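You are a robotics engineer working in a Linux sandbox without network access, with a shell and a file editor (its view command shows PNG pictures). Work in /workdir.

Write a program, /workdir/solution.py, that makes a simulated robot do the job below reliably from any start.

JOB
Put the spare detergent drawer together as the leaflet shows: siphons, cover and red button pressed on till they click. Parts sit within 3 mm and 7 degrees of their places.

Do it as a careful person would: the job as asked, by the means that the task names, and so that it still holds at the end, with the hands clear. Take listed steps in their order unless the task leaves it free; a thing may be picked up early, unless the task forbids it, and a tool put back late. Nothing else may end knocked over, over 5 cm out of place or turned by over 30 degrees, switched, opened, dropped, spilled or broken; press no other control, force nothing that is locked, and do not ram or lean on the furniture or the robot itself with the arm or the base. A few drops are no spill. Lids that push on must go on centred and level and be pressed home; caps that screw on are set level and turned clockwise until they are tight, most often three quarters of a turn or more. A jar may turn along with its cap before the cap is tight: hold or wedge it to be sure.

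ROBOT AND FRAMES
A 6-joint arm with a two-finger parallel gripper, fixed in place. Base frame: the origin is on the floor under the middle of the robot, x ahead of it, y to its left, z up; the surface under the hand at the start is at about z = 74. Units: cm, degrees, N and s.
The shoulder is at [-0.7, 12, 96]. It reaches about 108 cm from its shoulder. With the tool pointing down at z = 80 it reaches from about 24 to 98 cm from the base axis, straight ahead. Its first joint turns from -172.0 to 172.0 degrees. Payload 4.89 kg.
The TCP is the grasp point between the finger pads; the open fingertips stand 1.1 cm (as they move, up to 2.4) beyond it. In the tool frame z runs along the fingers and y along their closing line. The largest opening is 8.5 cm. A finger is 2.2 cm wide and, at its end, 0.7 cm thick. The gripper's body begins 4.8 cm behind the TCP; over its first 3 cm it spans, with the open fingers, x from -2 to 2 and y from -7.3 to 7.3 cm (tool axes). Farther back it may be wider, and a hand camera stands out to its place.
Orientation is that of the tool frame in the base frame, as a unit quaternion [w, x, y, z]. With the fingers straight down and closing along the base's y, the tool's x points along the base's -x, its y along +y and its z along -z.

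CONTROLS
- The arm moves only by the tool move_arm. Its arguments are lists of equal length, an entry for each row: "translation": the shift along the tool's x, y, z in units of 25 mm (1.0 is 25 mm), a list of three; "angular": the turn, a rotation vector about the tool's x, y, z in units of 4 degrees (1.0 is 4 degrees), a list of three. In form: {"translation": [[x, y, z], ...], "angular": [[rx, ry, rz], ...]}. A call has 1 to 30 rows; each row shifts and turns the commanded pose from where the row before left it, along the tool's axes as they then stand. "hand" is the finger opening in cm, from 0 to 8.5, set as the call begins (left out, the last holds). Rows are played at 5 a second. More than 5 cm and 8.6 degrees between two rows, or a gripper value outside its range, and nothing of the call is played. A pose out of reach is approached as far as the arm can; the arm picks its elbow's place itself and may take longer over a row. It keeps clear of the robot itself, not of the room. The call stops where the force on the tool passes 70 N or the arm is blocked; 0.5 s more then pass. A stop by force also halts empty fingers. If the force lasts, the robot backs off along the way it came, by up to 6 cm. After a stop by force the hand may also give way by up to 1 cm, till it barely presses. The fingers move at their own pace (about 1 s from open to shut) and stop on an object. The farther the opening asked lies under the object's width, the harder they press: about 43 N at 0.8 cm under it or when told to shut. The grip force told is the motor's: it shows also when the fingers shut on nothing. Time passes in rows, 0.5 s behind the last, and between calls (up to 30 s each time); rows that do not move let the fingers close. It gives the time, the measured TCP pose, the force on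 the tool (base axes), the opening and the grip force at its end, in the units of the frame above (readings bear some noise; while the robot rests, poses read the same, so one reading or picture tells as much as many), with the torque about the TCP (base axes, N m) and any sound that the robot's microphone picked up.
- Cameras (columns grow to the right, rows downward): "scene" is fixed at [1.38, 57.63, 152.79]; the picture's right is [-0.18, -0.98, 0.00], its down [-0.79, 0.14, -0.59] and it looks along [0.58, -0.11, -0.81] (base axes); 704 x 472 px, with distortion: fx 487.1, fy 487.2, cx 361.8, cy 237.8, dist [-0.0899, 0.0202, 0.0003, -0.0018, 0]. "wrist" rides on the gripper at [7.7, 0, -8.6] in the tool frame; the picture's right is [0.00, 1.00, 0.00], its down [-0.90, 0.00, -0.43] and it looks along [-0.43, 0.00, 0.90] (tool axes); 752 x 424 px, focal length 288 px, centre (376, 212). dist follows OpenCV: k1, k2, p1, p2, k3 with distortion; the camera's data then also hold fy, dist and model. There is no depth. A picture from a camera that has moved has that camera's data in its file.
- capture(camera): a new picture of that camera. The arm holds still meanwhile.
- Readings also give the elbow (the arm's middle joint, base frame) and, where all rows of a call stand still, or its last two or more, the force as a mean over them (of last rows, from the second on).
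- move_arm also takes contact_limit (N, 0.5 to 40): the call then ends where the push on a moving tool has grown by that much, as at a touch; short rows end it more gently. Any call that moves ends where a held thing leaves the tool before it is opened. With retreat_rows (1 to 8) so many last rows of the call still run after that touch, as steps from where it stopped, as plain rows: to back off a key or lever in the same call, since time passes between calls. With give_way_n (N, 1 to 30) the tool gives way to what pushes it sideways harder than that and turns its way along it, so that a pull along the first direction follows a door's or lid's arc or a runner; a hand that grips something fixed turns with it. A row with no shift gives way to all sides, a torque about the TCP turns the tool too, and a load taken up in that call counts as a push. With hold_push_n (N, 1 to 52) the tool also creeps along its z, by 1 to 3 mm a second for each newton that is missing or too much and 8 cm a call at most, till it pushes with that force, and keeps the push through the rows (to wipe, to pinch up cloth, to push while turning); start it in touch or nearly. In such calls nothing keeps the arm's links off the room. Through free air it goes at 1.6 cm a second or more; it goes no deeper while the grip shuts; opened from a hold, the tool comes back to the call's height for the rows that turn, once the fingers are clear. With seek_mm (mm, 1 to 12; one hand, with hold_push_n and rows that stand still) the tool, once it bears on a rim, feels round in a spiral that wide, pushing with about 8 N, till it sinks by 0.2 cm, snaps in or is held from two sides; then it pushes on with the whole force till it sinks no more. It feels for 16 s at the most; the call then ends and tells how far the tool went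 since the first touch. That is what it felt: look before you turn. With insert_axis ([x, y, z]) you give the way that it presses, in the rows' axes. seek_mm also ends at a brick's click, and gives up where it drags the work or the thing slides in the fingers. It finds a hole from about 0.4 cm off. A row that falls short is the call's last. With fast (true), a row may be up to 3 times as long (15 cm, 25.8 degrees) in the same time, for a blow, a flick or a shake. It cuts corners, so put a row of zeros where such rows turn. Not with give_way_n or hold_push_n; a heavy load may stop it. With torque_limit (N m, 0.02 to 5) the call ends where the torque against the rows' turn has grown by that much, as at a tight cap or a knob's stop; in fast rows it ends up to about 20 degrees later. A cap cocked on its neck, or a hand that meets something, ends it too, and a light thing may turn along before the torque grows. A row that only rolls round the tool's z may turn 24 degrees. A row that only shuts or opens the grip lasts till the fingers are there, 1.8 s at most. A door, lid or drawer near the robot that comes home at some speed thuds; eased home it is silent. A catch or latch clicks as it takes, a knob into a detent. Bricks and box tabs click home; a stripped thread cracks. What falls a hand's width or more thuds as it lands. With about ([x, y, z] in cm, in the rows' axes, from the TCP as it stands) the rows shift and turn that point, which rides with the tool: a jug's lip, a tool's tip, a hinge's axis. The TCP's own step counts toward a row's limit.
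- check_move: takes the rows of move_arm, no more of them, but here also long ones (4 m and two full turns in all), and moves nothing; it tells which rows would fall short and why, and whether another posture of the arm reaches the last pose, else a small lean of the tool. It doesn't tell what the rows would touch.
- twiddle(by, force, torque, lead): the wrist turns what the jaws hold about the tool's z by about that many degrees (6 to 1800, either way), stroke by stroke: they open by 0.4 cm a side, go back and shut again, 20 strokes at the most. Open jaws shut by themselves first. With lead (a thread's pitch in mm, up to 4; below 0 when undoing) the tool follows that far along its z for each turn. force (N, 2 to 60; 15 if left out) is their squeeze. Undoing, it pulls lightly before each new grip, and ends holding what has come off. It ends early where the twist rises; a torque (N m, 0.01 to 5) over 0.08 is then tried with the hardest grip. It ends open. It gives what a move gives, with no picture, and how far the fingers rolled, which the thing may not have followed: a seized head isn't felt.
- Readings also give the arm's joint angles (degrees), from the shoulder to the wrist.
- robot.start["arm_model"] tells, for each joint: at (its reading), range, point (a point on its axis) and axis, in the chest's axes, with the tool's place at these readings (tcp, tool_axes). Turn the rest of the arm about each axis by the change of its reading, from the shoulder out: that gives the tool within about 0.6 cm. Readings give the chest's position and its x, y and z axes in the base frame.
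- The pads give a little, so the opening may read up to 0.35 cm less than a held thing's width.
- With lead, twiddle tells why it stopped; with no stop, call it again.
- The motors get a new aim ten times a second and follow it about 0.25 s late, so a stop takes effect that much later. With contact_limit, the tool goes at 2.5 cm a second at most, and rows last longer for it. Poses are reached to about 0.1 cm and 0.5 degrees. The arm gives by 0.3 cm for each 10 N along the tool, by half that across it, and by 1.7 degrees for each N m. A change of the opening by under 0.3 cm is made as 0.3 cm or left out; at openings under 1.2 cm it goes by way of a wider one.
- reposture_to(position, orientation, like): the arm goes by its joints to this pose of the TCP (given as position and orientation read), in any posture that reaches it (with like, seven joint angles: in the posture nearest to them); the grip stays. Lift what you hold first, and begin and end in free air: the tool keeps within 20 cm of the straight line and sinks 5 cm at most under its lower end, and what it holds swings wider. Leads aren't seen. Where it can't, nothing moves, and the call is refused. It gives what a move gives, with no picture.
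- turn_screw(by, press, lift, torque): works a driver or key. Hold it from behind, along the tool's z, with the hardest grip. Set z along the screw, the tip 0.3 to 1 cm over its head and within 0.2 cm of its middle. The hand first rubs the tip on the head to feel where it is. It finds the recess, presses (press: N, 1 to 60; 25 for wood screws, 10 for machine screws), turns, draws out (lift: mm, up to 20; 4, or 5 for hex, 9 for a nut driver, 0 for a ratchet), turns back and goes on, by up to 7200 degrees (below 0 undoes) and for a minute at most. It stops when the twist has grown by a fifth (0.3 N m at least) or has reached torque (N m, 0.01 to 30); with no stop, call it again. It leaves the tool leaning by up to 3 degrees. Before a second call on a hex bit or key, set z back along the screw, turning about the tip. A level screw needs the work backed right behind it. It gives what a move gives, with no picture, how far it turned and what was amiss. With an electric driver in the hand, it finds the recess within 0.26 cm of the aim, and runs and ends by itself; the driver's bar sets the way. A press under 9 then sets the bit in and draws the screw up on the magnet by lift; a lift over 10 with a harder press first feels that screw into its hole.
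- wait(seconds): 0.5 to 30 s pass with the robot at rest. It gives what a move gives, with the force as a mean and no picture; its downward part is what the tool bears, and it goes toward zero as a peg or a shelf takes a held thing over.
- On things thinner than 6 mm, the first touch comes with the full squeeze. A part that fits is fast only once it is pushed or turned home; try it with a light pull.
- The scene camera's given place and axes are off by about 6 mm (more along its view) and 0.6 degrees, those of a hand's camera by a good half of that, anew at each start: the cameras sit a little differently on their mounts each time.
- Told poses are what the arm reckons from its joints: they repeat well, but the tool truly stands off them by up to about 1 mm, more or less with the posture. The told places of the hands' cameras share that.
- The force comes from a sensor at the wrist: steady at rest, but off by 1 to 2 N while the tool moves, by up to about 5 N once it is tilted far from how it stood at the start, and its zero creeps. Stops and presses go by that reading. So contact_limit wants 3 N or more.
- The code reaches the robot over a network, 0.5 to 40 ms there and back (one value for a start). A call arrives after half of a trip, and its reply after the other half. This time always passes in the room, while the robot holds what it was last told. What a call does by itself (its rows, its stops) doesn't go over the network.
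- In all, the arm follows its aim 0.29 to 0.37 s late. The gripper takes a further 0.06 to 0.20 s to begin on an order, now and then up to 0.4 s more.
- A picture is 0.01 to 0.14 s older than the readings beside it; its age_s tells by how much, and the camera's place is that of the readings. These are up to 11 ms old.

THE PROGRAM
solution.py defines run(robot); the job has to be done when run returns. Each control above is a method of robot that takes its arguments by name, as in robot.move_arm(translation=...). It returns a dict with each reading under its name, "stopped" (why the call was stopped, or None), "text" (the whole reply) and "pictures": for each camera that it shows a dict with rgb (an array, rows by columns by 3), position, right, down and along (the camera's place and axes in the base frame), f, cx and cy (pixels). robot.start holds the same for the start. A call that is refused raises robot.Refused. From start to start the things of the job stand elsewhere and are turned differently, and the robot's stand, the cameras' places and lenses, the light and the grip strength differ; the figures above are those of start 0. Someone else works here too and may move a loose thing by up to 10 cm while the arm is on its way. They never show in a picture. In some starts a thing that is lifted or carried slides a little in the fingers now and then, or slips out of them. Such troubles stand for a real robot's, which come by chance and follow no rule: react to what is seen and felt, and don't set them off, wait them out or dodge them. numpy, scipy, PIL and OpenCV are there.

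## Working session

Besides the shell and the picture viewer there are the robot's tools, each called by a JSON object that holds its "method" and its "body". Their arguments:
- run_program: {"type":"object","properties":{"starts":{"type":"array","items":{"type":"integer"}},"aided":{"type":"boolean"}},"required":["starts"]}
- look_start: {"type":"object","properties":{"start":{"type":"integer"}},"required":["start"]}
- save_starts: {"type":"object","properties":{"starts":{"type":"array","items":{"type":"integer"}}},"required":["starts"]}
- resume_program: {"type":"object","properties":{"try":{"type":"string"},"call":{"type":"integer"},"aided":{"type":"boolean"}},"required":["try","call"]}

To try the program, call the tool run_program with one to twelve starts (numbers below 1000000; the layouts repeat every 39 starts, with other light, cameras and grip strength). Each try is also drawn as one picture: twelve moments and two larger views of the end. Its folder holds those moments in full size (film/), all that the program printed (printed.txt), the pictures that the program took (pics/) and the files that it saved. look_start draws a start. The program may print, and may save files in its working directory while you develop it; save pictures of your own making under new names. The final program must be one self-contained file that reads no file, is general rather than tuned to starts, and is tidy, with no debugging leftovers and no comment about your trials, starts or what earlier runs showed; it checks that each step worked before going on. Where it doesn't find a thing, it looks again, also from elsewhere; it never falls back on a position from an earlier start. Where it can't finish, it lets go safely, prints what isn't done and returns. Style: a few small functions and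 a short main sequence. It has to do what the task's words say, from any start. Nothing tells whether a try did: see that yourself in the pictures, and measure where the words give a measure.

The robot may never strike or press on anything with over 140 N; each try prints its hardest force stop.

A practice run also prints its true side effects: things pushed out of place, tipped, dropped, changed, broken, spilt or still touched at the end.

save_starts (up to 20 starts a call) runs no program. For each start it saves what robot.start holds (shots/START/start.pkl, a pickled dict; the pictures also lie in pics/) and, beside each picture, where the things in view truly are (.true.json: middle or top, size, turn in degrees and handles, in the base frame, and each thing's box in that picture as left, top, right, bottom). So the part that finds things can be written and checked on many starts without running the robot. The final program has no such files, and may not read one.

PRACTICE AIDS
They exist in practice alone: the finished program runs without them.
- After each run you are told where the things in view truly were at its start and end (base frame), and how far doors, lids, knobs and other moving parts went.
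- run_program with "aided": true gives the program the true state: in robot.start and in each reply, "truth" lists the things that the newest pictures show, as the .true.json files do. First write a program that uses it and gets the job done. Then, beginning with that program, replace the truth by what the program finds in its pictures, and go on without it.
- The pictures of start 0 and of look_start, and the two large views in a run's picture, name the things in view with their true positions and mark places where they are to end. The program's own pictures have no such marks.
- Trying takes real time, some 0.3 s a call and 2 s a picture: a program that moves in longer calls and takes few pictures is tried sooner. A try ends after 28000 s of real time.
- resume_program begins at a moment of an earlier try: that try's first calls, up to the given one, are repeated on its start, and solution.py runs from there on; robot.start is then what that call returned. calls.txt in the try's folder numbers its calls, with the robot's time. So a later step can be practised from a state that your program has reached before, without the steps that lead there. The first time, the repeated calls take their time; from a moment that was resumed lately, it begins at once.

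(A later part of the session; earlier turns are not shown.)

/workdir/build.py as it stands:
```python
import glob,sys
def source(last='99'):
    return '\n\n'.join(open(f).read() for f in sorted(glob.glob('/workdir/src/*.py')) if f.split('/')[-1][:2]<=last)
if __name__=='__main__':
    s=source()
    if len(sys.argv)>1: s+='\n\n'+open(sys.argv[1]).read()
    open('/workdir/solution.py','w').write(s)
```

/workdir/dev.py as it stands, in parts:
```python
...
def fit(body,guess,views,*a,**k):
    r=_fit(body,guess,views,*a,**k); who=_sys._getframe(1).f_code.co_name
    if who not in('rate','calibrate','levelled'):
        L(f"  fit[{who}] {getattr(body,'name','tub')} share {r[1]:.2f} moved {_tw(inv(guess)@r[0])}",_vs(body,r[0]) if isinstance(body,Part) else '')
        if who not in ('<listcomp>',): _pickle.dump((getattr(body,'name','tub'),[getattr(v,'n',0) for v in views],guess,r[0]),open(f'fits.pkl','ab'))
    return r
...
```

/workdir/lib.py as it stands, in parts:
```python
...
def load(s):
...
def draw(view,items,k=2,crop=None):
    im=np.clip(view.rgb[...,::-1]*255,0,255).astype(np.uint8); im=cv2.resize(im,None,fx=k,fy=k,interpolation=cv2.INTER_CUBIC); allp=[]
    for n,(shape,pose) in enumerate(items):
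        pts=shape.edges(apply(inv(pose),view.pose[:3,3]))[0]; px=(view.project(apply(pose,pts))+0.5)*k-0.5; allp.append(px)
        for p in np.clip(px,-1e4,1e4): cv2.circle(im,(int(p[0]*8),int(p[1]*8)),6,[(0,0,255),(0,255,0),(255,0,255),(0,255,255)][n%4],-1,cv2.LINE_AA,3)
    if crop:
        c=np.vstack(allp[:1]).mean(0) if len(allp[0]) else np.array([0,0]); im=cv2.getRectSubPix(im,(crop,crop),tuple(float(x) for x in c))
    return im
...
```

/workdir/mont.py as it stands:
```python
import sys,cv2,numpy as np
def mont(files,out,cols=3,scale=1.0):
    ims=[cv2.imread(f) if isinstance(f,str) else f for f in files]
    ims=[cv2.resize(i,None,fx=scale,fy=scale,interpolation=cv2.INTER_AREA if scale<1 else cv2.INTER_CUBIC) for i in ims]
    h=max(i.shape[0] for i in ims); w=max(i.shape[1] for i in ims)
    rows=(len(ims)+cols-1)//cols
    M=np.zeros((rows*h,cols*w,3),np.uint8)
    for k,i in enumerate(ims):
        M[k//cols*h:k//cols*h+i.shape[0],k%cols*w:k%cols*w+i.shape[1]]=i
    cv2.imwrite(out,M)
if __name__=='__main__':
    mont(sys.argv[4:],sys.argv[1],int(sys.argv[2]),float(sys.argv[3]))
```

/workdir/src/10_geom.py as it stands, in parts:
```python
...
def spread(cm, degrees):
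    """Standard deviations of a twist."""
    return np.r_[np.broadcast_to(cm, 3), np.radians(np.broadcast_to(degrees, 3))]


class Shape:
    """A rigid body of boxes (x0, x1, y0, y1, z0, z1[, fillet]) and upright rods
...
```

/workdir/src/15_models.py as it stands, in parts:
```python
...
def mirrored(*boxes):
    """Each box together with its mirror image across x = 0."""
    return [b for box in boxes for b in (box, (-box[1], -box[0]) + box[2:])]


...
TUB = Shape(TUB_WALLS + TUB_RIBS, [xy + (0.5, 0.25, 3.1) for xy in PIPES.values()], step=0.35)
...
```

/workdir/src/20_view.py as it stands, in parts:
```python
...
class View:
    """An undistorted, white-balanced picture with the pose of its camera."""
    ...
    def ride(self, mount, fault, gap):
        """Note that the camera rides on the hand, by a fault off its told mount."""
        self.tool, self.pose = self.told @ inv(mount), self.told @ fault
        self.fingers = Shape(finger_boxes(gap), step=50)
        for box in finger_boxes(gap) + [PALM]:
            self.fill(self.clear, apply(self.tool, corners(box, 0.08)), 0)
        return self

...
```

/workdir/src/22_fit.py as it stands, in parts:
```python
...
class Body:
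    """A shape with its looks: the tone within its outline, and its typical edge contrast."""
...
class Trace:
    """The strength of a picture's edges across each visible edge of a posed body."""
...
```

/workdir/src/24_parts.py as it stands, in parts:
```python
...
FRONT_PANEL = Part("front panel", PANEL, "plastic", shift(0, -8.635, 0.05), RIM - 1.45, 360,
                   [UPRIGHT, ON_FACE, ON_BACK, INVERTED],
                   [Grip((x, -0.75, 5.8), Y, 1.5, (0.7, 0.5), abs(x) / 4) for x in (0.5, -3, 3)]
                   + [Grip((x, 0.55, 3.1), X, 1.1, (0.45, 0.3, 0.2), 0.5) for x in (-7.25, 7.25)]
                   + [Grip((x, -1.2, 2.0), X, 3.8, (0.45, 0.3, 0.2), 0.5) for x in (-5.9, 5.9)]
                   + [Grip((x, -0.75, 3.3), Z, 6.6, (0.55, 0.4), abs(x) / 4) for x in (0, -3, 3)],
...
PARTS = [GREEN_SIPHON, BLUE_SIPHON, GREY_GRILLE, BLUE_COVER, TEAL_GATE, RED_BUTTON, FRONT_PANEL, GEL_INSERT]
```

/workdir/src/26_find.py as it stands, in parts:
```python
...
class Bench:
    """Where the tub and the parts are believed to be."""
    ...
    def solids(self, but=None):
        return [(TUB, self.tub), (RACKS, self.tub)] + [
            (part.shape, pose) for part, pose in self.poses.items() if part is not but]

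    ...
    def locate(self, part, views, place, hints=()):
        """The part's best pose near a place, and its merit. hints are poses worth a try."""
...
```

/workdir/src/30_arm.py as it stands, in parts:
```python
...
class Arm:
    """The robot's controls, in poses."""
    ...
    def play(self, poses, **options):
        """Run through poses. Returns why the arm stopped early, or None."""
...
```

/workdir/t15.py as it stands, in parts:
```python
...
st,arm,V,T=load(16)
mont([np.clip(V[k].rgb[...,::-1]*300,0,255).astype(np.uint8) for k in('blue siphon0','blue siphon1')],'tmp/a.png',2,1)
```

View /workdir/runs/010_start0/film.png

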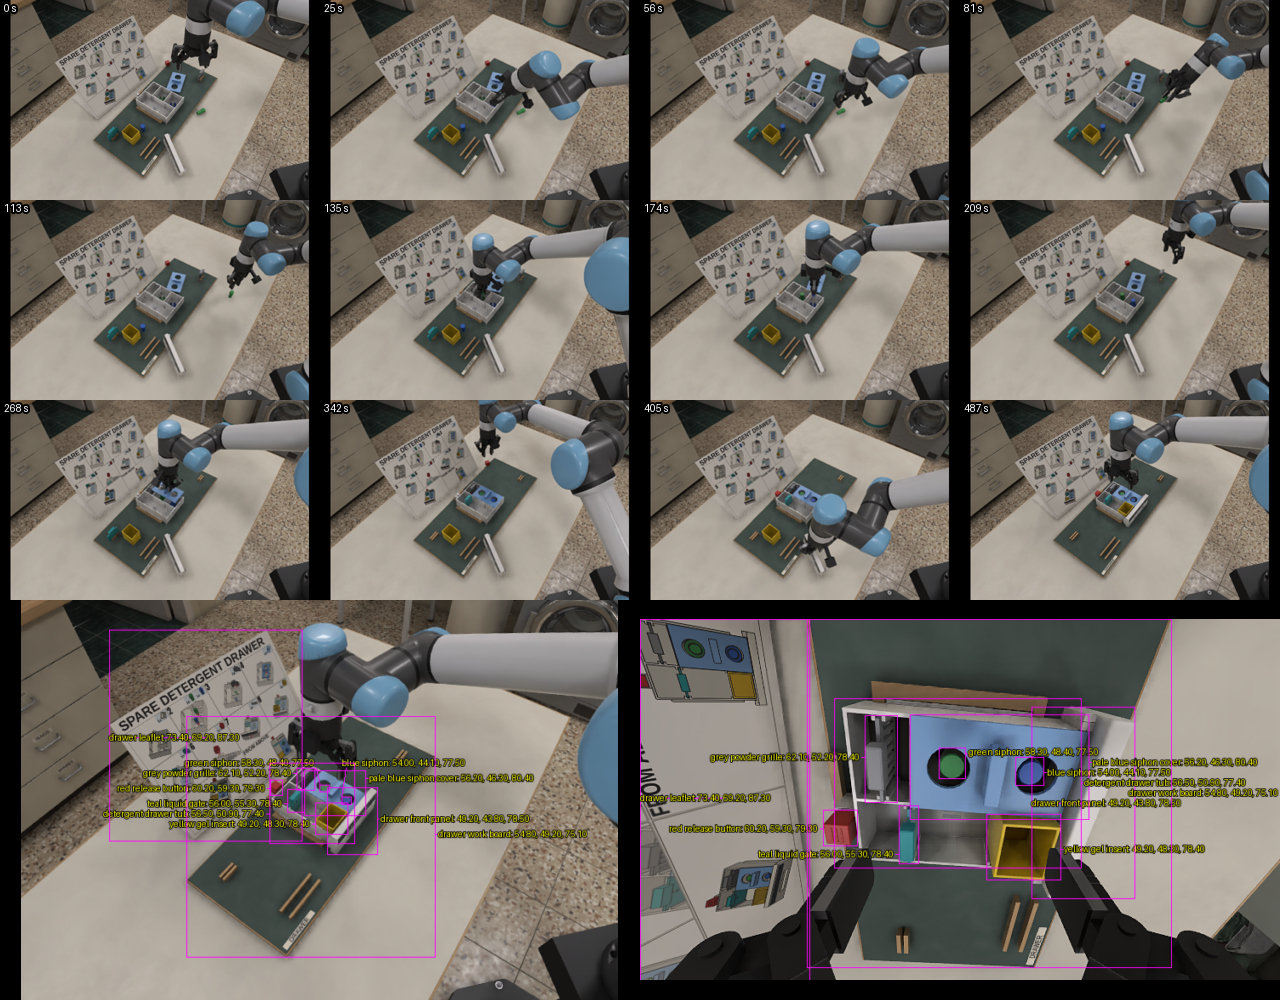

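```bash
cd /workdir && sed -n '/ASSEMBLE blue/,$p' runs/010_start0/log.txt | grep -vE "picture|\{'hand': 8.5\}|\{\} ->|contact_limit': 10|PICK|LET_GO|contact_limit': 7" | cut -c1-200; head -c 600 runs/010_start0/calls.txt; grep -ic click runs/010_start0/calls.txt
```

```text
ASSEMBLE blue siphon
  locate grey grille 0.23 [ 9.15 19.12  1.82] tilt 8.2 yaw 175 vs truth [ 7.59 30.26 -0.89] tilt 2
  locate blue siphon 0.68 [-15.01  -2.2    1.92] tilt 0.6 yaw 44 vs truth [-0.07  0.11  0.21] tilt 0
  plan blue siphon w2.02 open 3.4 lean 0->0 tip [0.  0.  2.2] to [ 3.04 -5.31  0.86]
   #72 t164 27r {'hand': 3.42} -> [-15.01  -2.18   8.9 ] tilt 0.3 F[-0.  0.  0.] gap 3.43/0  
  fit[pick] blue siphon share 0.64 moved [-0.    0.01 -0.02] [ 0.2  0.2 -0.3] vs truth [-0.07  0.11  0.19] tilt 0
   #77 t170 1r {'hand': 1.02} -> [-15.    -2.23   4.49] tilt 0.4 F[ 0. -1.  1.] gap 1.93/32  
INSERT
  fit[sense_load] blue siphon share 0.31 moved [-0.08  0.04 -0.03] [0.4 0.3 0. ] vs truth [-0.    0.11  0.15] tilt 0
  fit[sense_load] blue siphon share 0.32 moved [-0.11  0.1  -0.15] [0.  0.2 0. ] vs truth [0.02 0.18 0.03] tilt 0
  fit[aim] tub share 0.93 moved [-0.02 -0.01  0.06] [ 0.1  0.1 -0. ] 
   #84 t182 12r {'contact_limit': 8} -> [ 3.1  -5.37  5.23] tilt 0.0 F[-0.  0.  2.] gap 1.93/32 stopped in row 12: the force on the tool changed by as much as was ask 
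   #85 t183 1r {'hand': 2.7199999999999998} -> [ 3.16 -5.47  5.23] tilt 0.0 F[-1. -0.  0.] gap 2.80/0  
PRESS blue siphon
   #88 t188 7r {'hand': 0.0} -> [ 3.02 -5.35 10.07] tilt 0.0 F[ 0. -0.  0.] gap 0.00/34  
   #90 t191 9r {'contact_limit': 5} -> [ 3.07 -5.45  6.73] tilt 0.2 F[-0.  0.  1.] gap 0.00/33 stopped in row 6: the force on the tool changed by as much as was aske 
   #91 t193 5r {'hold_push_n': 20} -> [ 3.09 -5.41  6.69] tilt 0.0 F[-5. -2. 20.] gap 0.00/33  
   #92 t195 5r {'hold_push_n': 35} -> [ 3.06 -5.41  6.58] tilt 0.1 F[-8. -5. 36.] gap 0.00/33  
   #93 t196 5r {'hold_push_n': 50} -> [ 3.06 -5.4   6.57] tilt 0.1 F[-12.  -7.  51.] gap 0.00/33  
ASSEMBLE grey grille
  locate red button 0.79 [24.04 12.9   0.59] tilt 0.2 yaw 152 vs truth [ 0.74  0.54 -0.43] tilt 0
  locate front panel 0.14 [21.89 -6.33  2.84] tilt 2.2 yaw 154 vs truth [ 37.15 -18.46   0.22] tilt 6
  locate grey grille 0.67 [25.01 -7.6   2.94] tilt 1.4 yaw 180 vs truth [-0.04  0.13  0.23] tilt 2
  plan grey grille w1.22 open 2.6 lean 0->0 tip [0.  0.  4.6] to [3.04 6.12 1.12]
   #100 t217 29r {'hand': 2.62} -> [25.03 -7.55 10.48] tilt 0.1 F[-0. -0.  0.] gap 2.62/0  
  fit[pick] grey grille share 0.73 moved [-0.03  0.08  0.01] [1.2 0.  0.3] vs truth [-0.02  0.12  0.27] tilt 2
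   #104 t222 1r {'hand': 0.21999999999999997} -> [25.11 -7.52  7.13] tilt 1.2 F[ 0. -0.  0.] gap 1.19/35  
INSERT
  fit[sense_load] grey grille share 0.55 moved [ 0.09 -0.01 -0.06] [0.2 0.6 0.3] vs truth [-0.06  0.12  0.2 ] tilt 0
  fit[sense_load] grey grille share 0.55 moved [ 0.14 -0.01 -0.07] [ 0.3 -0.2  0.3] vs truth [-0.07  0.13  0.19] tilt 0
  fit[aim] tub share 0.94 moved [-0.01 -0.03  0.05] [-0.   0.1  0.2] 
   #111 t235 17r {'contact_limit': 8} -> [3.14 6.07 7.54] tilt 0.5 F[-0. -0.  1.] gap 1.19/34 stopped in row 17: the force on the tool changed by as much as was ask 
   #112 t236 1r {'hand': 1.92} -> [3.14 6.05 7.55] tilt 0.8 F[-0.  0.  1.] gap 1.89/0  
ASSEMBLE siphon cover
  locate yellow insert 0.06 [ 8.17 18.28  1.54] tilt 91.2 yaw 164 vs truth [33.6  -6.85 -1.17] tilt 0
  locate siphon cover 0.87 [15.5   1.01  1.24] tilt 0.1 yaw 108 vs truth [0.   0.14 0.22] tilt 0
  plan siphon cover w1.2 open 2.6 lean 0->0 tip [0.   0.   1.25] to [ 3.04 -2.26  3.98]
   #118 t253 30r {'hand': 2.5999999999999996} -> [16.19  0.49 10.42] tilt 0.7 F[-0. -0.  0.] gap 2.62/0  
   #119 t256 11r {'hand': 2.5999999999999996} -> [15.44  1.04  8.92] tilt 0.4 F[-0.  0.  0.] gap 2.62/0  
  fit[pick] siphon cover share 0.79 moved [-0.03 -0.02  0.02] [ 0.2 -0.1 -0. ] vs truth [0.01 0.11 0.24] tilt 0
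   #124 t262 1r {'hand': 0.19999999999999996} -> [15.48  0.98  3.67] tilt 0.3 F[-0. -0.  1.] gap 1.19/34  
INSERT
  fit[sense_load] siphon cover share 0.73 moved [ 0.05 -0.    0.06] [-0.   0.2  0.1] vs truth [-0.1   0.11  0.19] tilt 1
  fit[sense_load] siphon cover share 0.74 moved [ 0.04 -0.01  0.08] [-0.   0.7  0.1] vs truth [-0.1   0.11  0.21] tilt 1
  fit[aim] tub share 0.86 moved [ 0.01 -0.03  0.03] [0.  0.  0.1] 
   #131 t274 5r {'contact_limit': 8} -> [ 3.14 -2.28  7.79] tilt 0.4 F[-1. -0.  0.] gap 1.19/33 stopped in row 5: the force on the tool changed by as much as was aske 
   #132 t275 1r {'hand': 1.9} -> [ 3.14 -2.28  7.79] tilt 0.5 F[-1. -0.  0.] gap 1.89/0  
PRESS siphon cover
   #134 t278 3r {'hand': 0.0} -> [ 3.09 -2.18 10.16] tilt 0.3 F[-1. -0.  1.] gap 0.00/34  
   #135 t280 9r {'contact_limit': 5} -> [ 3.05 -2.19  8.85] tilt 0.3 F[-0. -0.  2.] gap 0.00/34 stopped in row 7: the force on the tool changed by as much as was aske 
   #136 t282 5r {'hold_push_n': 20} -> [ 3.04 -2.15  8.81] tilt 0.1 F[-4. -3. 20.] gap 0.00/33  
   #137 t283 5r {'hold_push_n': 35} -> [ 3.03 -2.22  8.72] tilt 0.1 F[-8. -5. 35.] gap 0.00/33  
   #138 t285 5r {'hold_push_n': 50} -> [ 3.02 -2.21  8.72] tilt 0.1 F[-11.  -7.  50.] gap 0.00/32  
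ASSEMBLE teal gate
  locate teal gate 0.69 [-24.52   5.95   2.9 ] tilt 1.7 yaw -180 vs truth [-0.06  0.1   0.19] tilt 2
  plan teal gate w1.22 open 2.6 lean 2->0 tip [0.  0.  4.6] to [-3.44  4.01  1.12]
   #145 t304 30r {'hand': 2.62} -> [-24.45   6.13  10.56] tilt 1.7 F[-0.  0.  1.] gap 2.62/0  
   #146 t305 1r {'hand': 2.62} -> [-24.46   6.08  10.57] tilt 1.7 F[-0.  0.  0.] gap 2.62/0  
  fit[pick] teal gate share 0.81 moved [-0.06  0.    0.01] [ 0.1 -0.1  0. ] vs truth [-0.01  0.06  0.2 ] tilt 2
   #150 t310 1r {'hand': 0.21999999999999997} -> [-24.37   5.99   7.  ] tilt 2.1 F[-1. -0.  1.] gap 1.19/33  
INSERT
  fit[sense_load] teal gate share 0.88 moved [ 0.04 -0.03  0.02] [-0.6  0.3 -0.3] vs truth [-0.02  0.07  0.25] tilt 1
  fit[sense_load] teal gate share 0.90 moved [ 0.05 -0.06  0.05] [-0.8  0.4  0.3] vs truth [-0.02  0.1   0.28] tilt 1
  fit[aim] tub share 0.76 moved [ 0.06 -0.03  0.03] [ 0.  -0.   0.1] 
  fit[sense_load] teal gate share 0.90 moved [ 0.02 -0.03  0.02] [-0.3 -0.1  0.5] vs truth [-0.02  0.04  0.18] tilt 0
  fit[sense_load] teal gate share 0.89 moved [ 0.03 -0.03  0.03] [-0.2 -0.1  0.5] vs truth [-0.03  0.05  0.19] tilt 0
  fit[aim] tub share 0.77 moved [ 0.04 -0.04  0.03] [0.  0.  0.1] 
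   #159 t324 17r {'contact_limit': 8} -> [-3.32  3.96  7.39] tilt 0.7 F[1. 0. 8.] gap 1.19/34  
   #160 t325 1r {'hand': 1.92} -> [-3.33  3.96  7.4 ] tilt 0.7 F[-1. -0.  0.] gap 1.89/0  
ASSEMBLE red button
  locate yellow insert 0.00 None
  locate red button 0.84 [23.82 12.1   1.22] tilt 0.5 yaw 152 vs truth [0.02 0.13 0.2 ] tilt 0
  plan red button w2.0 open 3.4 lean 0->0 tip [0.  0.  0.8] to [-3.41  9.84  3.28]
   #167 t342 17r {'hand': 3.4} -> [23.84 12.11  8.86] tilt 0.3 F[ 0. -1.  0.] gap 3.43/0  
  fit[pick] red button share 0.87 moved [-0.01 -0.03 -0.  ] [-0.1 -0.   0.4] vs truth [0.05 0.13 0.2 ] tilt 0
   #172 t348 1r {'hand': 1.0} -> [23.8  12.1   3.22] tilt 0.4 F[-1. -0.  1.] gap 1.99/38  
INSERT
  fit[sense_load] red button share 0.81 moved [ 0.01  0.   -0.  ] [1.2 0.  0. ] vs truth [-0.05  0.04  0.26] tilt 1
  fit[sense_load] red button share 0.81 moved [ 0.01  0.   -0.01] [1.4 0.  0. ] vs truth [-0.04  0.04  0.25] tilt 1
  fit[aim] tub share 0.83 moved [ 0.06 -0.08  0.04] [ 0. -0.  0.] 
   #179 t359 7r {'contact_limit': 8} -> [-3.32  9.74  6.34] tilt 1.1 F[ 0. -0.  2.] gap 1.99/38 stopped in row 7: the force on the tool changed by as much as was aske 
   #180 t360 1r {'hand': 2.7} -> [-3.32  9.74  6.33] tilt 1.1 F[-0. -1.  1.] gap 2.73/0  
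PRESS red button
   #183 t364 3r {'hand': 0.0} -> [-3.38  9.78 10.21] tilt 0.3 F[ 0. -1.  0.] gap 0.00/31  
   #185 t367 9r {'contact_limit': 5} -> [-3.26  9.84  7.76] tilt 0.3 F[0. 0. 1.] gap 0.00/31 stopped in row 6: the force on the tool changed by as much as was aske 
   #186 t369 5r {'hold_push_n': 20} -> [-3.25  9.89  7.72] tilt 0.4 F[-3. -3. 19.] gap 0.00/32  
   #187 t370 5r {'hold_push_n': 35} -> [-3.28  9.87  7.6 ] tilt 0.5 F[-7. -3. 34.] gap 0.00/33  
   #188 t372 5r {'hold_push_n': 50} -> [-3.28  9.9   7.59] tilt 0.7 F[-10.  -6.  51.] gap 0.00/32  
ASSEMBLE front panel
  locate front panel 0.79 [-17.51 -19.43   2.81] tilt 5.7 yaw -123 vs truth [-0.01  0.08  0.19] tilt 6
  plan front panel w1.5 open 2.9 lean 6->0 tip [ 0.5  -0.75  5.1 ] to [ 0.   -8.64  0.68]
   #198 t402 30r {'hand': 2.9} -> [-17.65 -19.76  11.33] tilt 5.0 F[-1. -0.  1.] gap 2.90/0  
   #199 t404 5r {'hand': 2.9} -> [-18.19 -19.97  10.53] tilt 5.8 F[-1. -1.  0.] gap 2.90/0  
  fit[pick] front panel share 0.73 moved [0.03 0.03 0.07] [ 0.3  0.1 -0. ] vs truth [-0.04  0.05  0.25] tilt 6
   #203 t408 1r {'hand': 0.5} -> [-18.22 -20.15   7.07] tilt 5.5 F[-2. -1.  1.] gap 1.61/43  
INSERT
  fit[sense_load] front panel share 0.61 moved [-0.05 -0.01  0.15] [ 0.1 -0.7 -0.2] vs truth [0.06 0.04 0.35] tilt 0
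  fit[sense_load] front panel share 0.76 moved [-0.06 -0.04  0.58] [-0.1 -0.1  0. ] vs truth [0.06 0.01 0.78] tilt 0
  fit[aim] tub share 0.83 moved [-0.02  0.08  0.01] [ 0.  -0.  -0.2] 
  fit[sense_load] front panel share 0.78 moved [ 0.   -0.   -0.01] [-0.3  0.   0.1] vs truth [0.08 0.03 0.81] tilt 0
  fit[sense_load] front panel share 0.78 moved [ 0.   -0.01 -0.04] [-0.4  0.   0.1] vs truth [0.07 0.03 0.79] tilt 0
  fit[aim] tub share 0.87 moved [-0.05  0.1  -0.  ] [-0.   0.  -0.5] 
   #212 t424 13r {'contact_limit': 8} -> [ 0.53 -9.29  7.71] tilt 0.2 F[-2. -4.  0.] gap 1.61/43 stopped in row 12: the force on the tool changed by as much as was ask 
   #213 t425 1r {'hand': 2.2} -> [ 0.39 -9.22  7.7 ] tilt 0.7 F[-0. -1.  1.] gap 2.20/0  
ASSEMBLE yellow insert
  locate yellow insert 0.89 [-20.5   -0.56   2.88] tilt 0.0 yaw 87 vs truth [-0.01  0.04  0.17] tilt 0
  plan yellow insert w5.6 open 7.0 lean 0->0 tip [0.  0.  4.6] to [-3.44 -5.85  1.12]
   #219 t442 30r {'hand': 7.0} -> [-20.56  -0.57  10.  ] tilt 0.4 F[-1. -0.  1.] gap 7.03/0  
   #220 t443 1r {'hand': 7.0} -> [-20.54  -0.57  10.04] tilt 0.2 F[-1. -0.  1.] gap 7.03/0  
  fit[pick] yellow insert share 0.92 moved [-0.02  0.02 -0.  ] [ 0.1 -0.  -0.3] vs truth [-0.03  0.04  0.17] tilt 0
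   #224 t448 1r {'hand': 4.6} -> [-20.47  -0.65   6.53] tilt 0.3 F[-1. -0.  1.] gap 5.60/36  
INSERT
  fit[sense_load] yellow insert share 0.54 moved [-0.02  0.11 -0.16] [ 0.8 -0.3 -0.5] vs truth [0.05 0.08 0.64] tilt 0
  fit[sense_load] yellow insert share 0.59 moved [ 0.03  0.27 -0.65] [ 2.4 -0.9  0.1] vs truth [0.12 0.12 0.15] tilt 0
  fit[aim] tub share 0.90 moved [-0.02  0.04  0.04] [ 0.   0.  -0.1] 
   #231 t460 17r {'contact_limit': 8} -> [-3.4  -5.72 11.94] tilt 0.5 F[ 3. -1.  2.] gap 5.60/36 stopped in row 4: the force on the tool changed by as much as was aske 
  fit[sense_load] yellow insert share 0.84 moved [ 0.04 -0.24 -0.47] [-2.   0.   0.2] vs truth [0.06 0.1  0.17] tilt 3
  fit[sense_load] yellow insert share 0.85 moved [ 0.05 -0.23 -0.48] [-2.1 -0.1  0.2] vs truth [0.07 0.1  0.16] tilt 3
  fit[aim] tub share 0.88 moved [0.04 0.04 0.02] [ 0.   0.  -0.1] 
  fit[sense_load] yellow insert share 0.84 moved [-0.05 -0.08  0.  ] [-0.9  0.2  0.2] vs truth [-0.02  0.05  0.22] tilt 1
  fit[sense_load] yellow insert share 0.81 moved [-0.05 -0.08  0.  ] [-1.2  0.2  0.2] vs truth [-0.02  0.05  0.22] tilt 1
  fit[aim] tub share 0.90 moved [0.03 0.05 0.03] [ 0.   0.  -0.1] 
   #238 t470 17r {'contact_limit': 8} -> [-3.4  -5.79  7.61] tilt 2.1 F[-1. -0.  2.] gap 5.60/36 stopped in row 17: the force on the tool changed by as much as was ask 
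   #239 t470 1r {'hand': 6.3} -> [-3.4  -5.79  7.61] tilt 2.1 F[-1. -1.  1.] gap 6.26/0  
cpu 34.68241532
1 3.3 s move_arm
2 3.3 s capture
3 5.9 s move_arm
4 5.9 s capture
5 11.5 s move_arm
6 11.5 s capture
7 18.2 s move_arm
8 20.6 s move_arm
9 20.6 s capture
10 25.2 s move_arm
11 25.2 s capture
12 29.8 s move_arm
13 29.8 s capture
14 33.3 s move_arm
15 33.3 s capture
16 36.1 s move_arm
17 36.2 s capture
18 38.8 s move_arm
19 38.8 s capture
20 56.2 s move_arm
21 56.2 s capture
22 61.5 s move_arm
23 61.5 s capture
24 69.4 s move_arm
25 72.2 s move_arm
26 74.7 s move_arm
27 74.7 s capture
28 76.1 s move_arm
29 77.9 s move_arm
30 79.3 s move_arm
31 81.3 s move_arm
32 84.7 s move_arm
33 88.5 s move_ar0
```

```bash
cd /workdir && cat >> lib.py <<'E'
PN={p.name:p for p in PARTS}
def lv(run,n):
    d=pickle.load(open(f'/workdir/runs/{run}/v{n:03d}.pkl','rb'))
    v=View(d['pic'],d['gain']).ride(d['mount'],d['fault'],d['gap']); v.d=d; return v
def fits(run):
    f=open(f'/workdir/runs/{run}/fits.pkl','rb'); out=[]
    while True:
        try: out.append(pickle.load(f))
        except EOFError: return out
def pics(run): return sorted(int(f[-7:-4]) for f in glob.glob(f'/workdir/runs/{run}/v[0-9]*.pkl'))
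E
cat > ov.py <<'E'
# ov.py run k crop n[:i] ...   overlay of the i-th fit made on picture n
from lib import *
run=sys.argv[1]; k=float(sys.argv[2]); crop=int(sys.argv[3]); F=fits(run); ims=[]
for a in sys.argv[4:]:
    n,*ii=a.split(':'); n=int(n); v=lv(run,n); ff=[f for f in F if n in f[1]]
    items=[(TUB if ff[int(i)][0]=='tub' else PN[ff[int(i)][0]].shape,ff[int(i)][3]) for i in ii]
    im=draw(v,items,k,crop if items else None); cv2.putText(im,a,(5,25),0,0.8,(0,0,255),2); ims.append(im)
mont(ims,'tmp/a.png',max(1,1900//ims[0].shape[1]),1)
E
grep -B1 "sense_load" runs/010_start0/log.txt | grep picture | tr -d '\n'; python ov.py 010_start0 2.2 620 53:0 81:0 108:0 207:0 207:1 228:1 && echo ok
```

```text
   #34 picture   #53 picture   #81 picture   #108 picture   #128 picture   #154 picture   #156 picture   #176 picture   #207 picture   #209 picture   #228 picture   #233 picture   #235 pictureok
```

View /workdir/tmp/a.png

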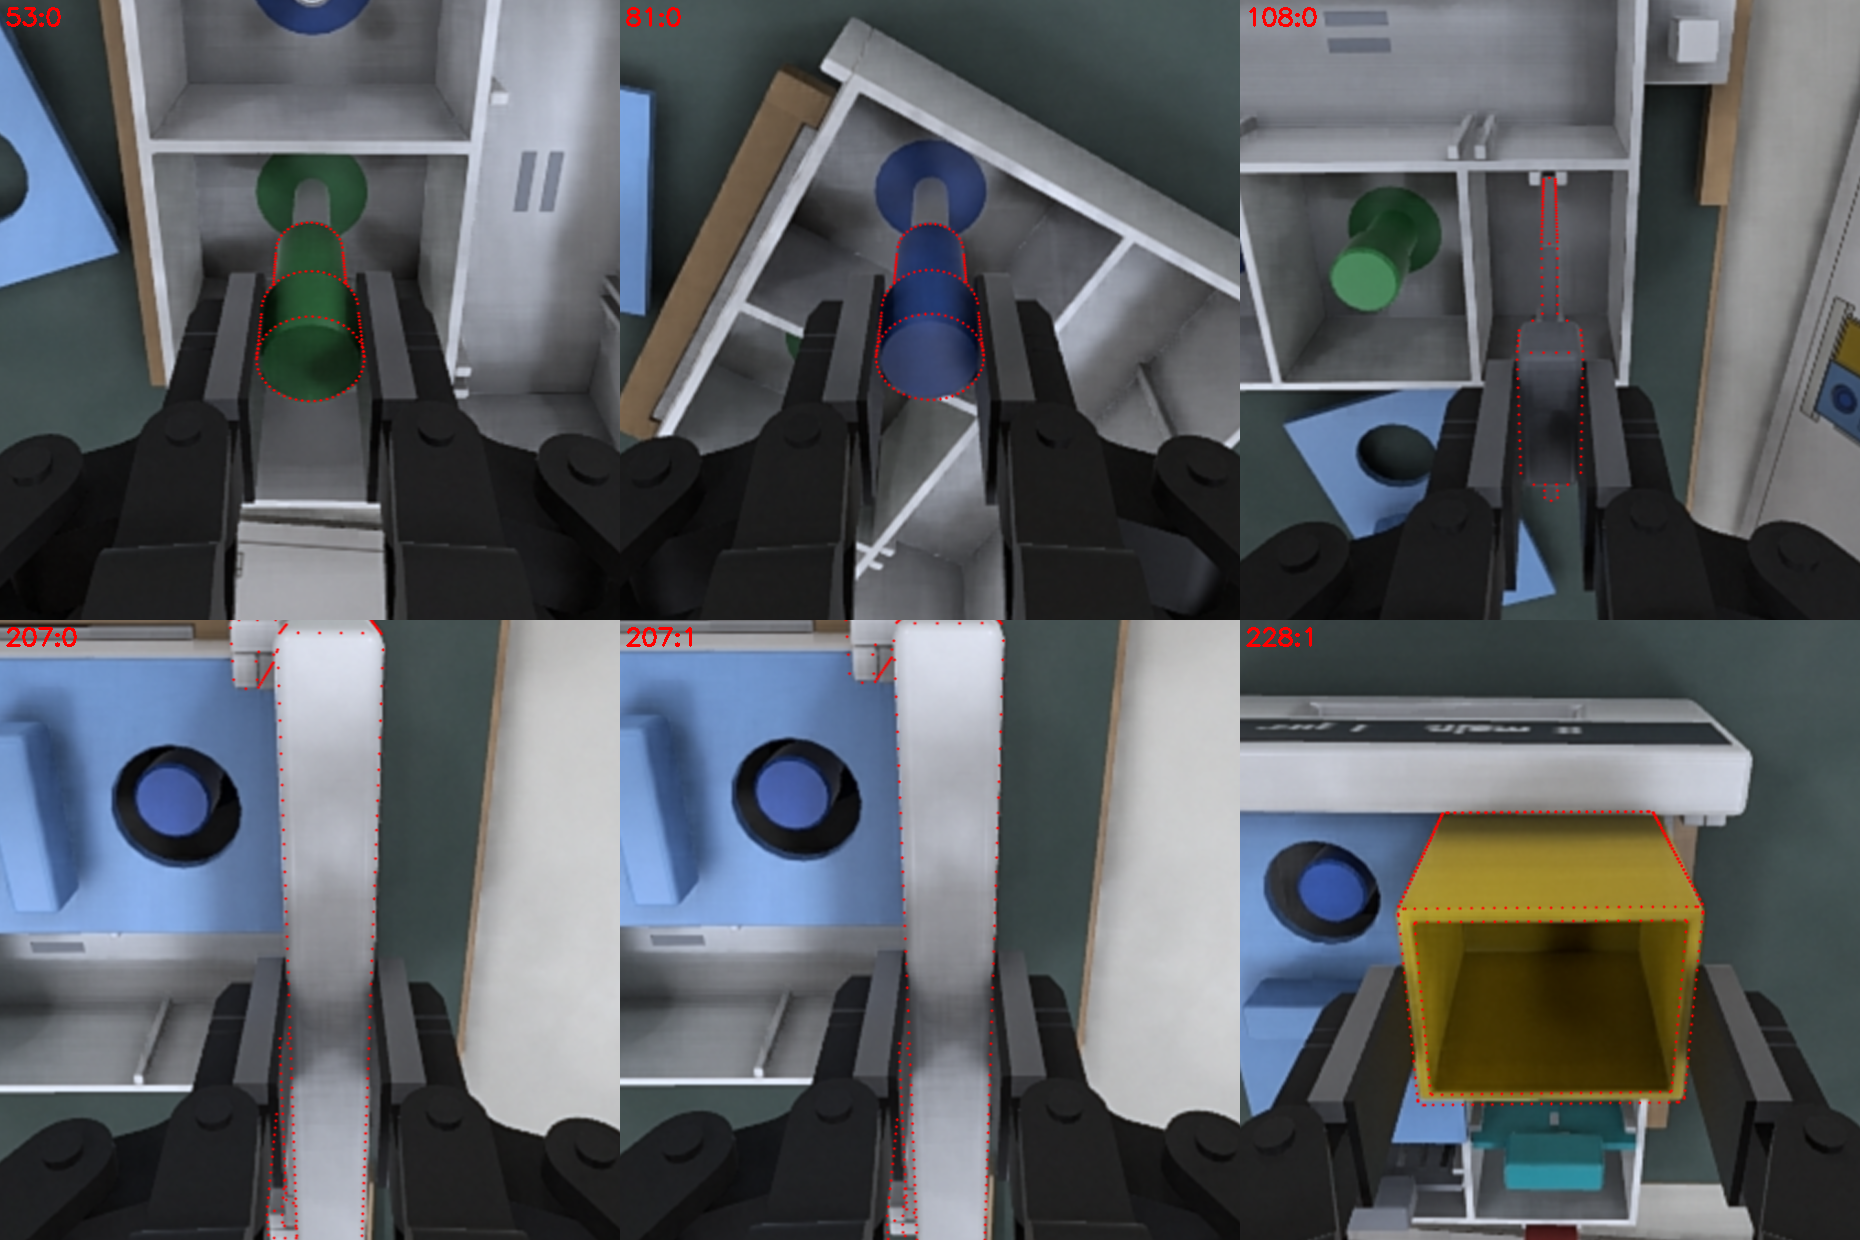

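```bash
cd /workdir && python - <<'E'
from lib import *
st,arm,V,T=load(5)
for n,t in T.items(): print({k:v for k,v in t.items() if k not in('box','centre')})
E
cat > x1.py <<'E'
def run(robot):
    arm=Arm.__new__(Arm); arm.robot=robot; arm.reading=robot.start; arm.clicked=False
    for f in (20,35,50):
        arm.play([arm.pose]*5,hold_push_n=f)
        print({k:v for k,v in arm.reading.items() if k in('text',)}, list(arm.reading) if f==20 else '')
E
python build.py x1.py
```

```text
{'name': 'teal liquid gate', 'size': [5.6, 1.2, 5.9], 'yaw': -45.0, 'tilt': 2, 'foot_top_z': [75.1, 81.0]}
{'name': 'grey powder grille', 'size': [6.4, 1.2, 5.9], 'yaw': -45.0, 'tilt': 2, 'foot_top_z': [75.1, 81.0]}
{'name': 'yellow gel insert', 'size': [5.6, 4.6, 5.8], 'yaw': -59.0, 'tilt': 0, 'foot_top_z': [75.1, 80.9]}
{'name': 'drawer front panel', 'size': [15.6, 2.4, 6.6], 'yaw': -45.0, 'tilt': 0, 'foot_top_z': [75.1, 81.7]}
{'name': 'blue siphon', 'size': [2.0, 2.0, 3.9], 'yaw': 110.0, 'tilt': 86, 'foot_top_z': [74.7, 77.4]}
{'name': 'green siphon', 'size': [2.0, 2.0, 3.9], 'yaw': -99.0, 'tilt': 108, 'foot_top_z': [73.7, 77.4]}
{'name': 'pale blue siphon cover', 'size': [7.1, 12.3, 2.5], 'yaw': 151.0, 'tilt': 0, 'foot_top_z': [75.1, 77.6]}
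{'name': 'red release button', 'size': [2.0, 2.0, 2.4], 'yaw': 8.0, 'tilt': 0, 'foot_top_z': [75.1, 77.5]}
{'name': 'detergent drawer tub', 'size': [14.4, 19.5, 4.6], 'yaw': -45.0, 'tilt': 0, 'foot_top_z': [75.1, 79.7]}
{'name': 'drawer work board', 'size': [62.0, 27.0, 2.3], 'yaw': -45.0, 'tilt': 0, 'foot_top_z': [74.0, 76.3]}
{'name': 'drawer leaflet', 'size': [42.0, 19.3, 26.5], 'yaw': -49.0, 'tilt': 0, 'foot_top_z': [74.0, 100.5]}
```

{"method": "resume_program", "body": {"try": "runs/010_start0", "call": 90}}

```text
start 0: the program ran to its end; ended at 196 s after 3 calls; force stops 0; side effects: drawer softener is still touched; picture: runs/011_start0/film.png
truly, at the start (base frame, cm): teal liquid gate middle [42.5, 71.5, 78.0], turned -45.0 degrees; grey powder grille middle [68.0, 26.9, 78.0], turned -45.0 degrees; yellow gel insert middle [40.7, 64.1, 78.0], turned -138.0 degrees; drawer front panel middle [29.5, 48.6, 77.9], turned -168.0 degrees; blue siphon middle [43.5, 59.0, 77.0], turned -45.0 degrees; green siphon middle [48.6, 32.1, 74.9], turned 5.0 degrees; pale blue siphon cover middle [67.3, 39.7, 76.3], turned 63.0 degrees; red release button middle [81.0, 41.7, 76.3], turned -73.0 degrees; detergent drawer tub middle [56.5, 50.9, 77.4], turned -45.0 degrees; drawer work board middle [54.8, 49.1, 75.1], turned -45.0 degrees; drawer leaflet middle [73.4, 69.2, 87.3], turned -50.0 degrees
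truly, at the end (base frame, cm): teal liquid gate middle [42.5, 71.5, 78.0], turned -45.0 degrees; grey powder grille middle [68.0, 26.9, 78.0], turned -45.0 degrees; yellow gel insert middle [40.7, 64.1, 78.0], turned -138.0 degrees; drawer front panel middle [29.5, 48.6, 77.9], turned -168.0 degrees; blue siphon middle [54.1, 44.1, 77.5], turned -91.0 degrees; green siphon middle [58.4, 48.4, 77.5], turned -23.0 degrees; pale blue siphon cover middle [67.3, 39.7, 76.3], turned 63.0 degrees; red release button middle [81.0, 41.7, 76.3], turned -73.0 degrees; detergent drawer tub middle [56.5, 50.8, 77.4], turned -45.0 degrees; drawer work board middle [54.8, 49.1, 75.1], turned -45.0 degrees; drawer leaflet middle [73.4, 69.2, 87.3], turned -50.0 degrees
{'text': "t: 193.0\nposition: [53.97, 44.08, 81.99]\norientation: [0.0, -0.385, 0.923, 0.0]\nft_force: [-4.9, -2.5, 20.0]\nmean force: [-4.01, -2.12, 17.27]\nwrist_torque: [-0.13, 0.09, 0.0]\nfinger_gap: 0.0\nfinger_force: 32.4\njoint angles: [30.7, 33.9, 0.0, 95.9, 129.9, 90.0, -14.6]\nelbow: [26.02, 12.69, 131.3]\njoints allow a turn about the tool's z of: [190.0, -160.0]\nchest position: [-0.04, -0.03, 96.02]\nchest axes: [[1.0, 0.0, 0.0005], [0.0, 1.0, 0.0004], [-0.0005, -0.0004, 1.0]]"} ['stopped', 'text', 't', 'position', 'orientation', 'ft_force', 'mean force', 'wrist_torque', 'finger_gap', 'finger_force', 'joint angles', 'elbow', "joints allow a turn about the tool's z of", 'chest position', 'chest axes', 'pictures']
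{'text': "t: 194.6\nposition: [53.97, 44.08, 81.87]\norientation: [0.001, -0.385, 0.923, 0.0]\nft_force: [-8.5, -5.1, 36.2]\nmean force: [-7.82, -4.48, 32.37]\nwrist_torque: [-0.17, 0.2, 0.0]\nfinger_gap: 0.0\nfinger_force: 33.1\njoint angles: [30.7, 34.1, 0.0, 96.0, 130.0, 90.0, -14.6]\nelbow: [26.08, 12.79, 131.19]\njoints allow a turn about the tool's z of: [190.0, -160.0]\nchest position: [-0.08, -0.06, 96.0]\nchest axes: [[1.0, 0.0, 0.0008], [0.0, 1.0, 0.0006], [-0.0008, -0.0006, 1.0]]\nheard: snap"} 
{'text': "t: 196.2\nposition: [53.98, 44.09, 81.86]\norientation: [0.001, -0.385, 0.923, 0.0]\nft_force: [-11.9, -7.2, 51.6]\nmean force: [-11.27, -6.75, 48.15]\nwrist_torque: [-0.25, 0.31, 0.0]\nfinger_gap: 0.0\nfinger_force: 32.8\njoint angles: [30.7, 34.1, 0.0, 95.9, 130.1, 90.0, -14.6]\nelbow: [26.08, 12.79, 131.19]\njoints allow a turn about the tool's z of: [190.0, -160.0]\nchest position: [-0.11, -0.08, 96.0]\nchest axes: [[1.0, 0.0, 0.0012], [0.0, 1.0, 0.0009], [-0.0012, -0.0009, 1.0]]"}
```

```bash
cd /workdir && cat > t16.py <<'E'
from lib import *
cal=pickle.load(open('tmp/cal.pkl','rb')); B=pickle.load(open('tmp/B.pkl','rb'))
sets=[]
for s in [0,2,3,5,7,8,9,11,14,18,21]:
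    st,arm,V,T=load(s)
    for v in V.values(): v.pose=v.told@cal[s][1]
    cl=[V[k] for k in V if k[:-1]=='drawer front panel']; b=Bench(cal[s][0])
    pose,m=b.locate(FRONT_PANEL,cl,np.array(T['drawer front panel']['centre']),[B[s]['front panel']])
    if m>0.72: sets.append([cl,pose,b.solids()])
print(len(sets))
def mk(p):
    T,F,L,H,hy,sy,hx,lx,z0,z1,l0,l1,ly,lz0,lz1,px,pz0,pz1,bx,bz0,bz1=p.values()
    return Shape([(-L, L, -T, 0, 0, H, F), (l0, l1, 0, ly, lz0, lz1)] + mirrored((hx, L, 0, hy, z0, z1), (lx, hx, sy, hy, z0, z1)),
       patches=[(-px, px, -T, -T, pz0, pz1, -Y), (-bx, bx, -T, -T, bz0, bz1, -Y)],step=0.3)
p=dict(T=1.55,F=0.15,L=7.8,H=6.6,hy=.85,sy=.5,hx=7.3,lx=6.7,z0=1.4,z1=4.8,l0=-6.3,l1=-1,ly=.37,lz0=4.55,lz1=4.87,px=4,pz0=1,pz1=3,bx=7.6,bz0=3.8,bz1=6.2)
def score(p):
    body=Body(mk(p),None,0.03); tot=0;n=0
    for cl,pose,scr in sets:
        for v in cl:
            t=Trace(v,body,pose,1,scr); s=t.strength[:,np.abs(t.offsets)<0.1][:,0]; tot+=np.sqrt(s).sum(); n+=len(s)
    return tot/n
for it in range(3):
    body=Body(mk(p),None,0.03)
    for st in sets: st[1]=fit(body,st[1],st[0],spread(.2,2),st[2],reaches=(2,1.5,1.5))[0]
    for k in p:
        if k in('L','H'): continue
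        ds=np.array([-2,-1,0,1,2])*(0.07 if it==0 else 0.03); sc=[score({**p,k:p[k]+d}) for d in ds]; p[k]+=ds[np.argmax(sc)]
    print(it,max(sc),{k:round(float(v),2) for k,v in p.items()})
ims=[draw(st[0][k],[(mk(p),st[1])],2.3,620) for st in sets[:7:2] for k in (0,1)][:6]
mont(ims,'tmp/a.png',3,1)
E
python t16.py
```

```text
11
0 0.43376562 {'T': 1.55, 'F': 0.15, 'L': 7.8, 'H': 6.6, 'hy': 0.85, 'sy': 0.5, 'hx': 7.3, 'lx': 6.7, 'z0': 1.4, 'z1': 4.87, 'l0': -6.3, 'l1': -1.07, 'ly': 0.37, 'lz0': 4.55, 'lz1': 4.87, 'px': 4.07, 'pz0': 1.0, 'pz1': 3.14, 'bx': 7.46, 'bz0': 3.8, 'bz1': 6.06}
1 0.43686193 {'T': 1.55, 'F': 0.18, 'L': 7.8, 'H': 6.6, 'hy': 0.88, 'sy': 0.5, 'hx': 7.3, 'lx': 6.7, 'z0': 1.43, 'z1': 4.87, 'l0': -6.3, 'l1': -1.04, 'ly': 0.34, 'lz0': 4.55, 'lz1': 4.87, 'px': 4.07, 'pz0': 0.97, 'pz1': 3.14, 'bx': 7.43, 'bz0': 3.8, 'bz1': 6.06}
2 0.43692955 {'T': 1.55, 'F': 0.18, 'L': 7.8, 'H': 6.6, 'hy': 0.88, 'sy': 0.5, 'hx': 7.3, 'lx': 6.7, 'z0': 1.43, 'z1': 4.87, 'l0': -6.24, 'l1': -1.04, 'ly': 0.34, 'lz0': 4.55, 'lz1': 4.87, 'px': 4.07, 'pz0': 1.0, 'pz1': 3.14, 'bx': 7.43, 'bz0': 3.8, 'bz1': 6.06}
```

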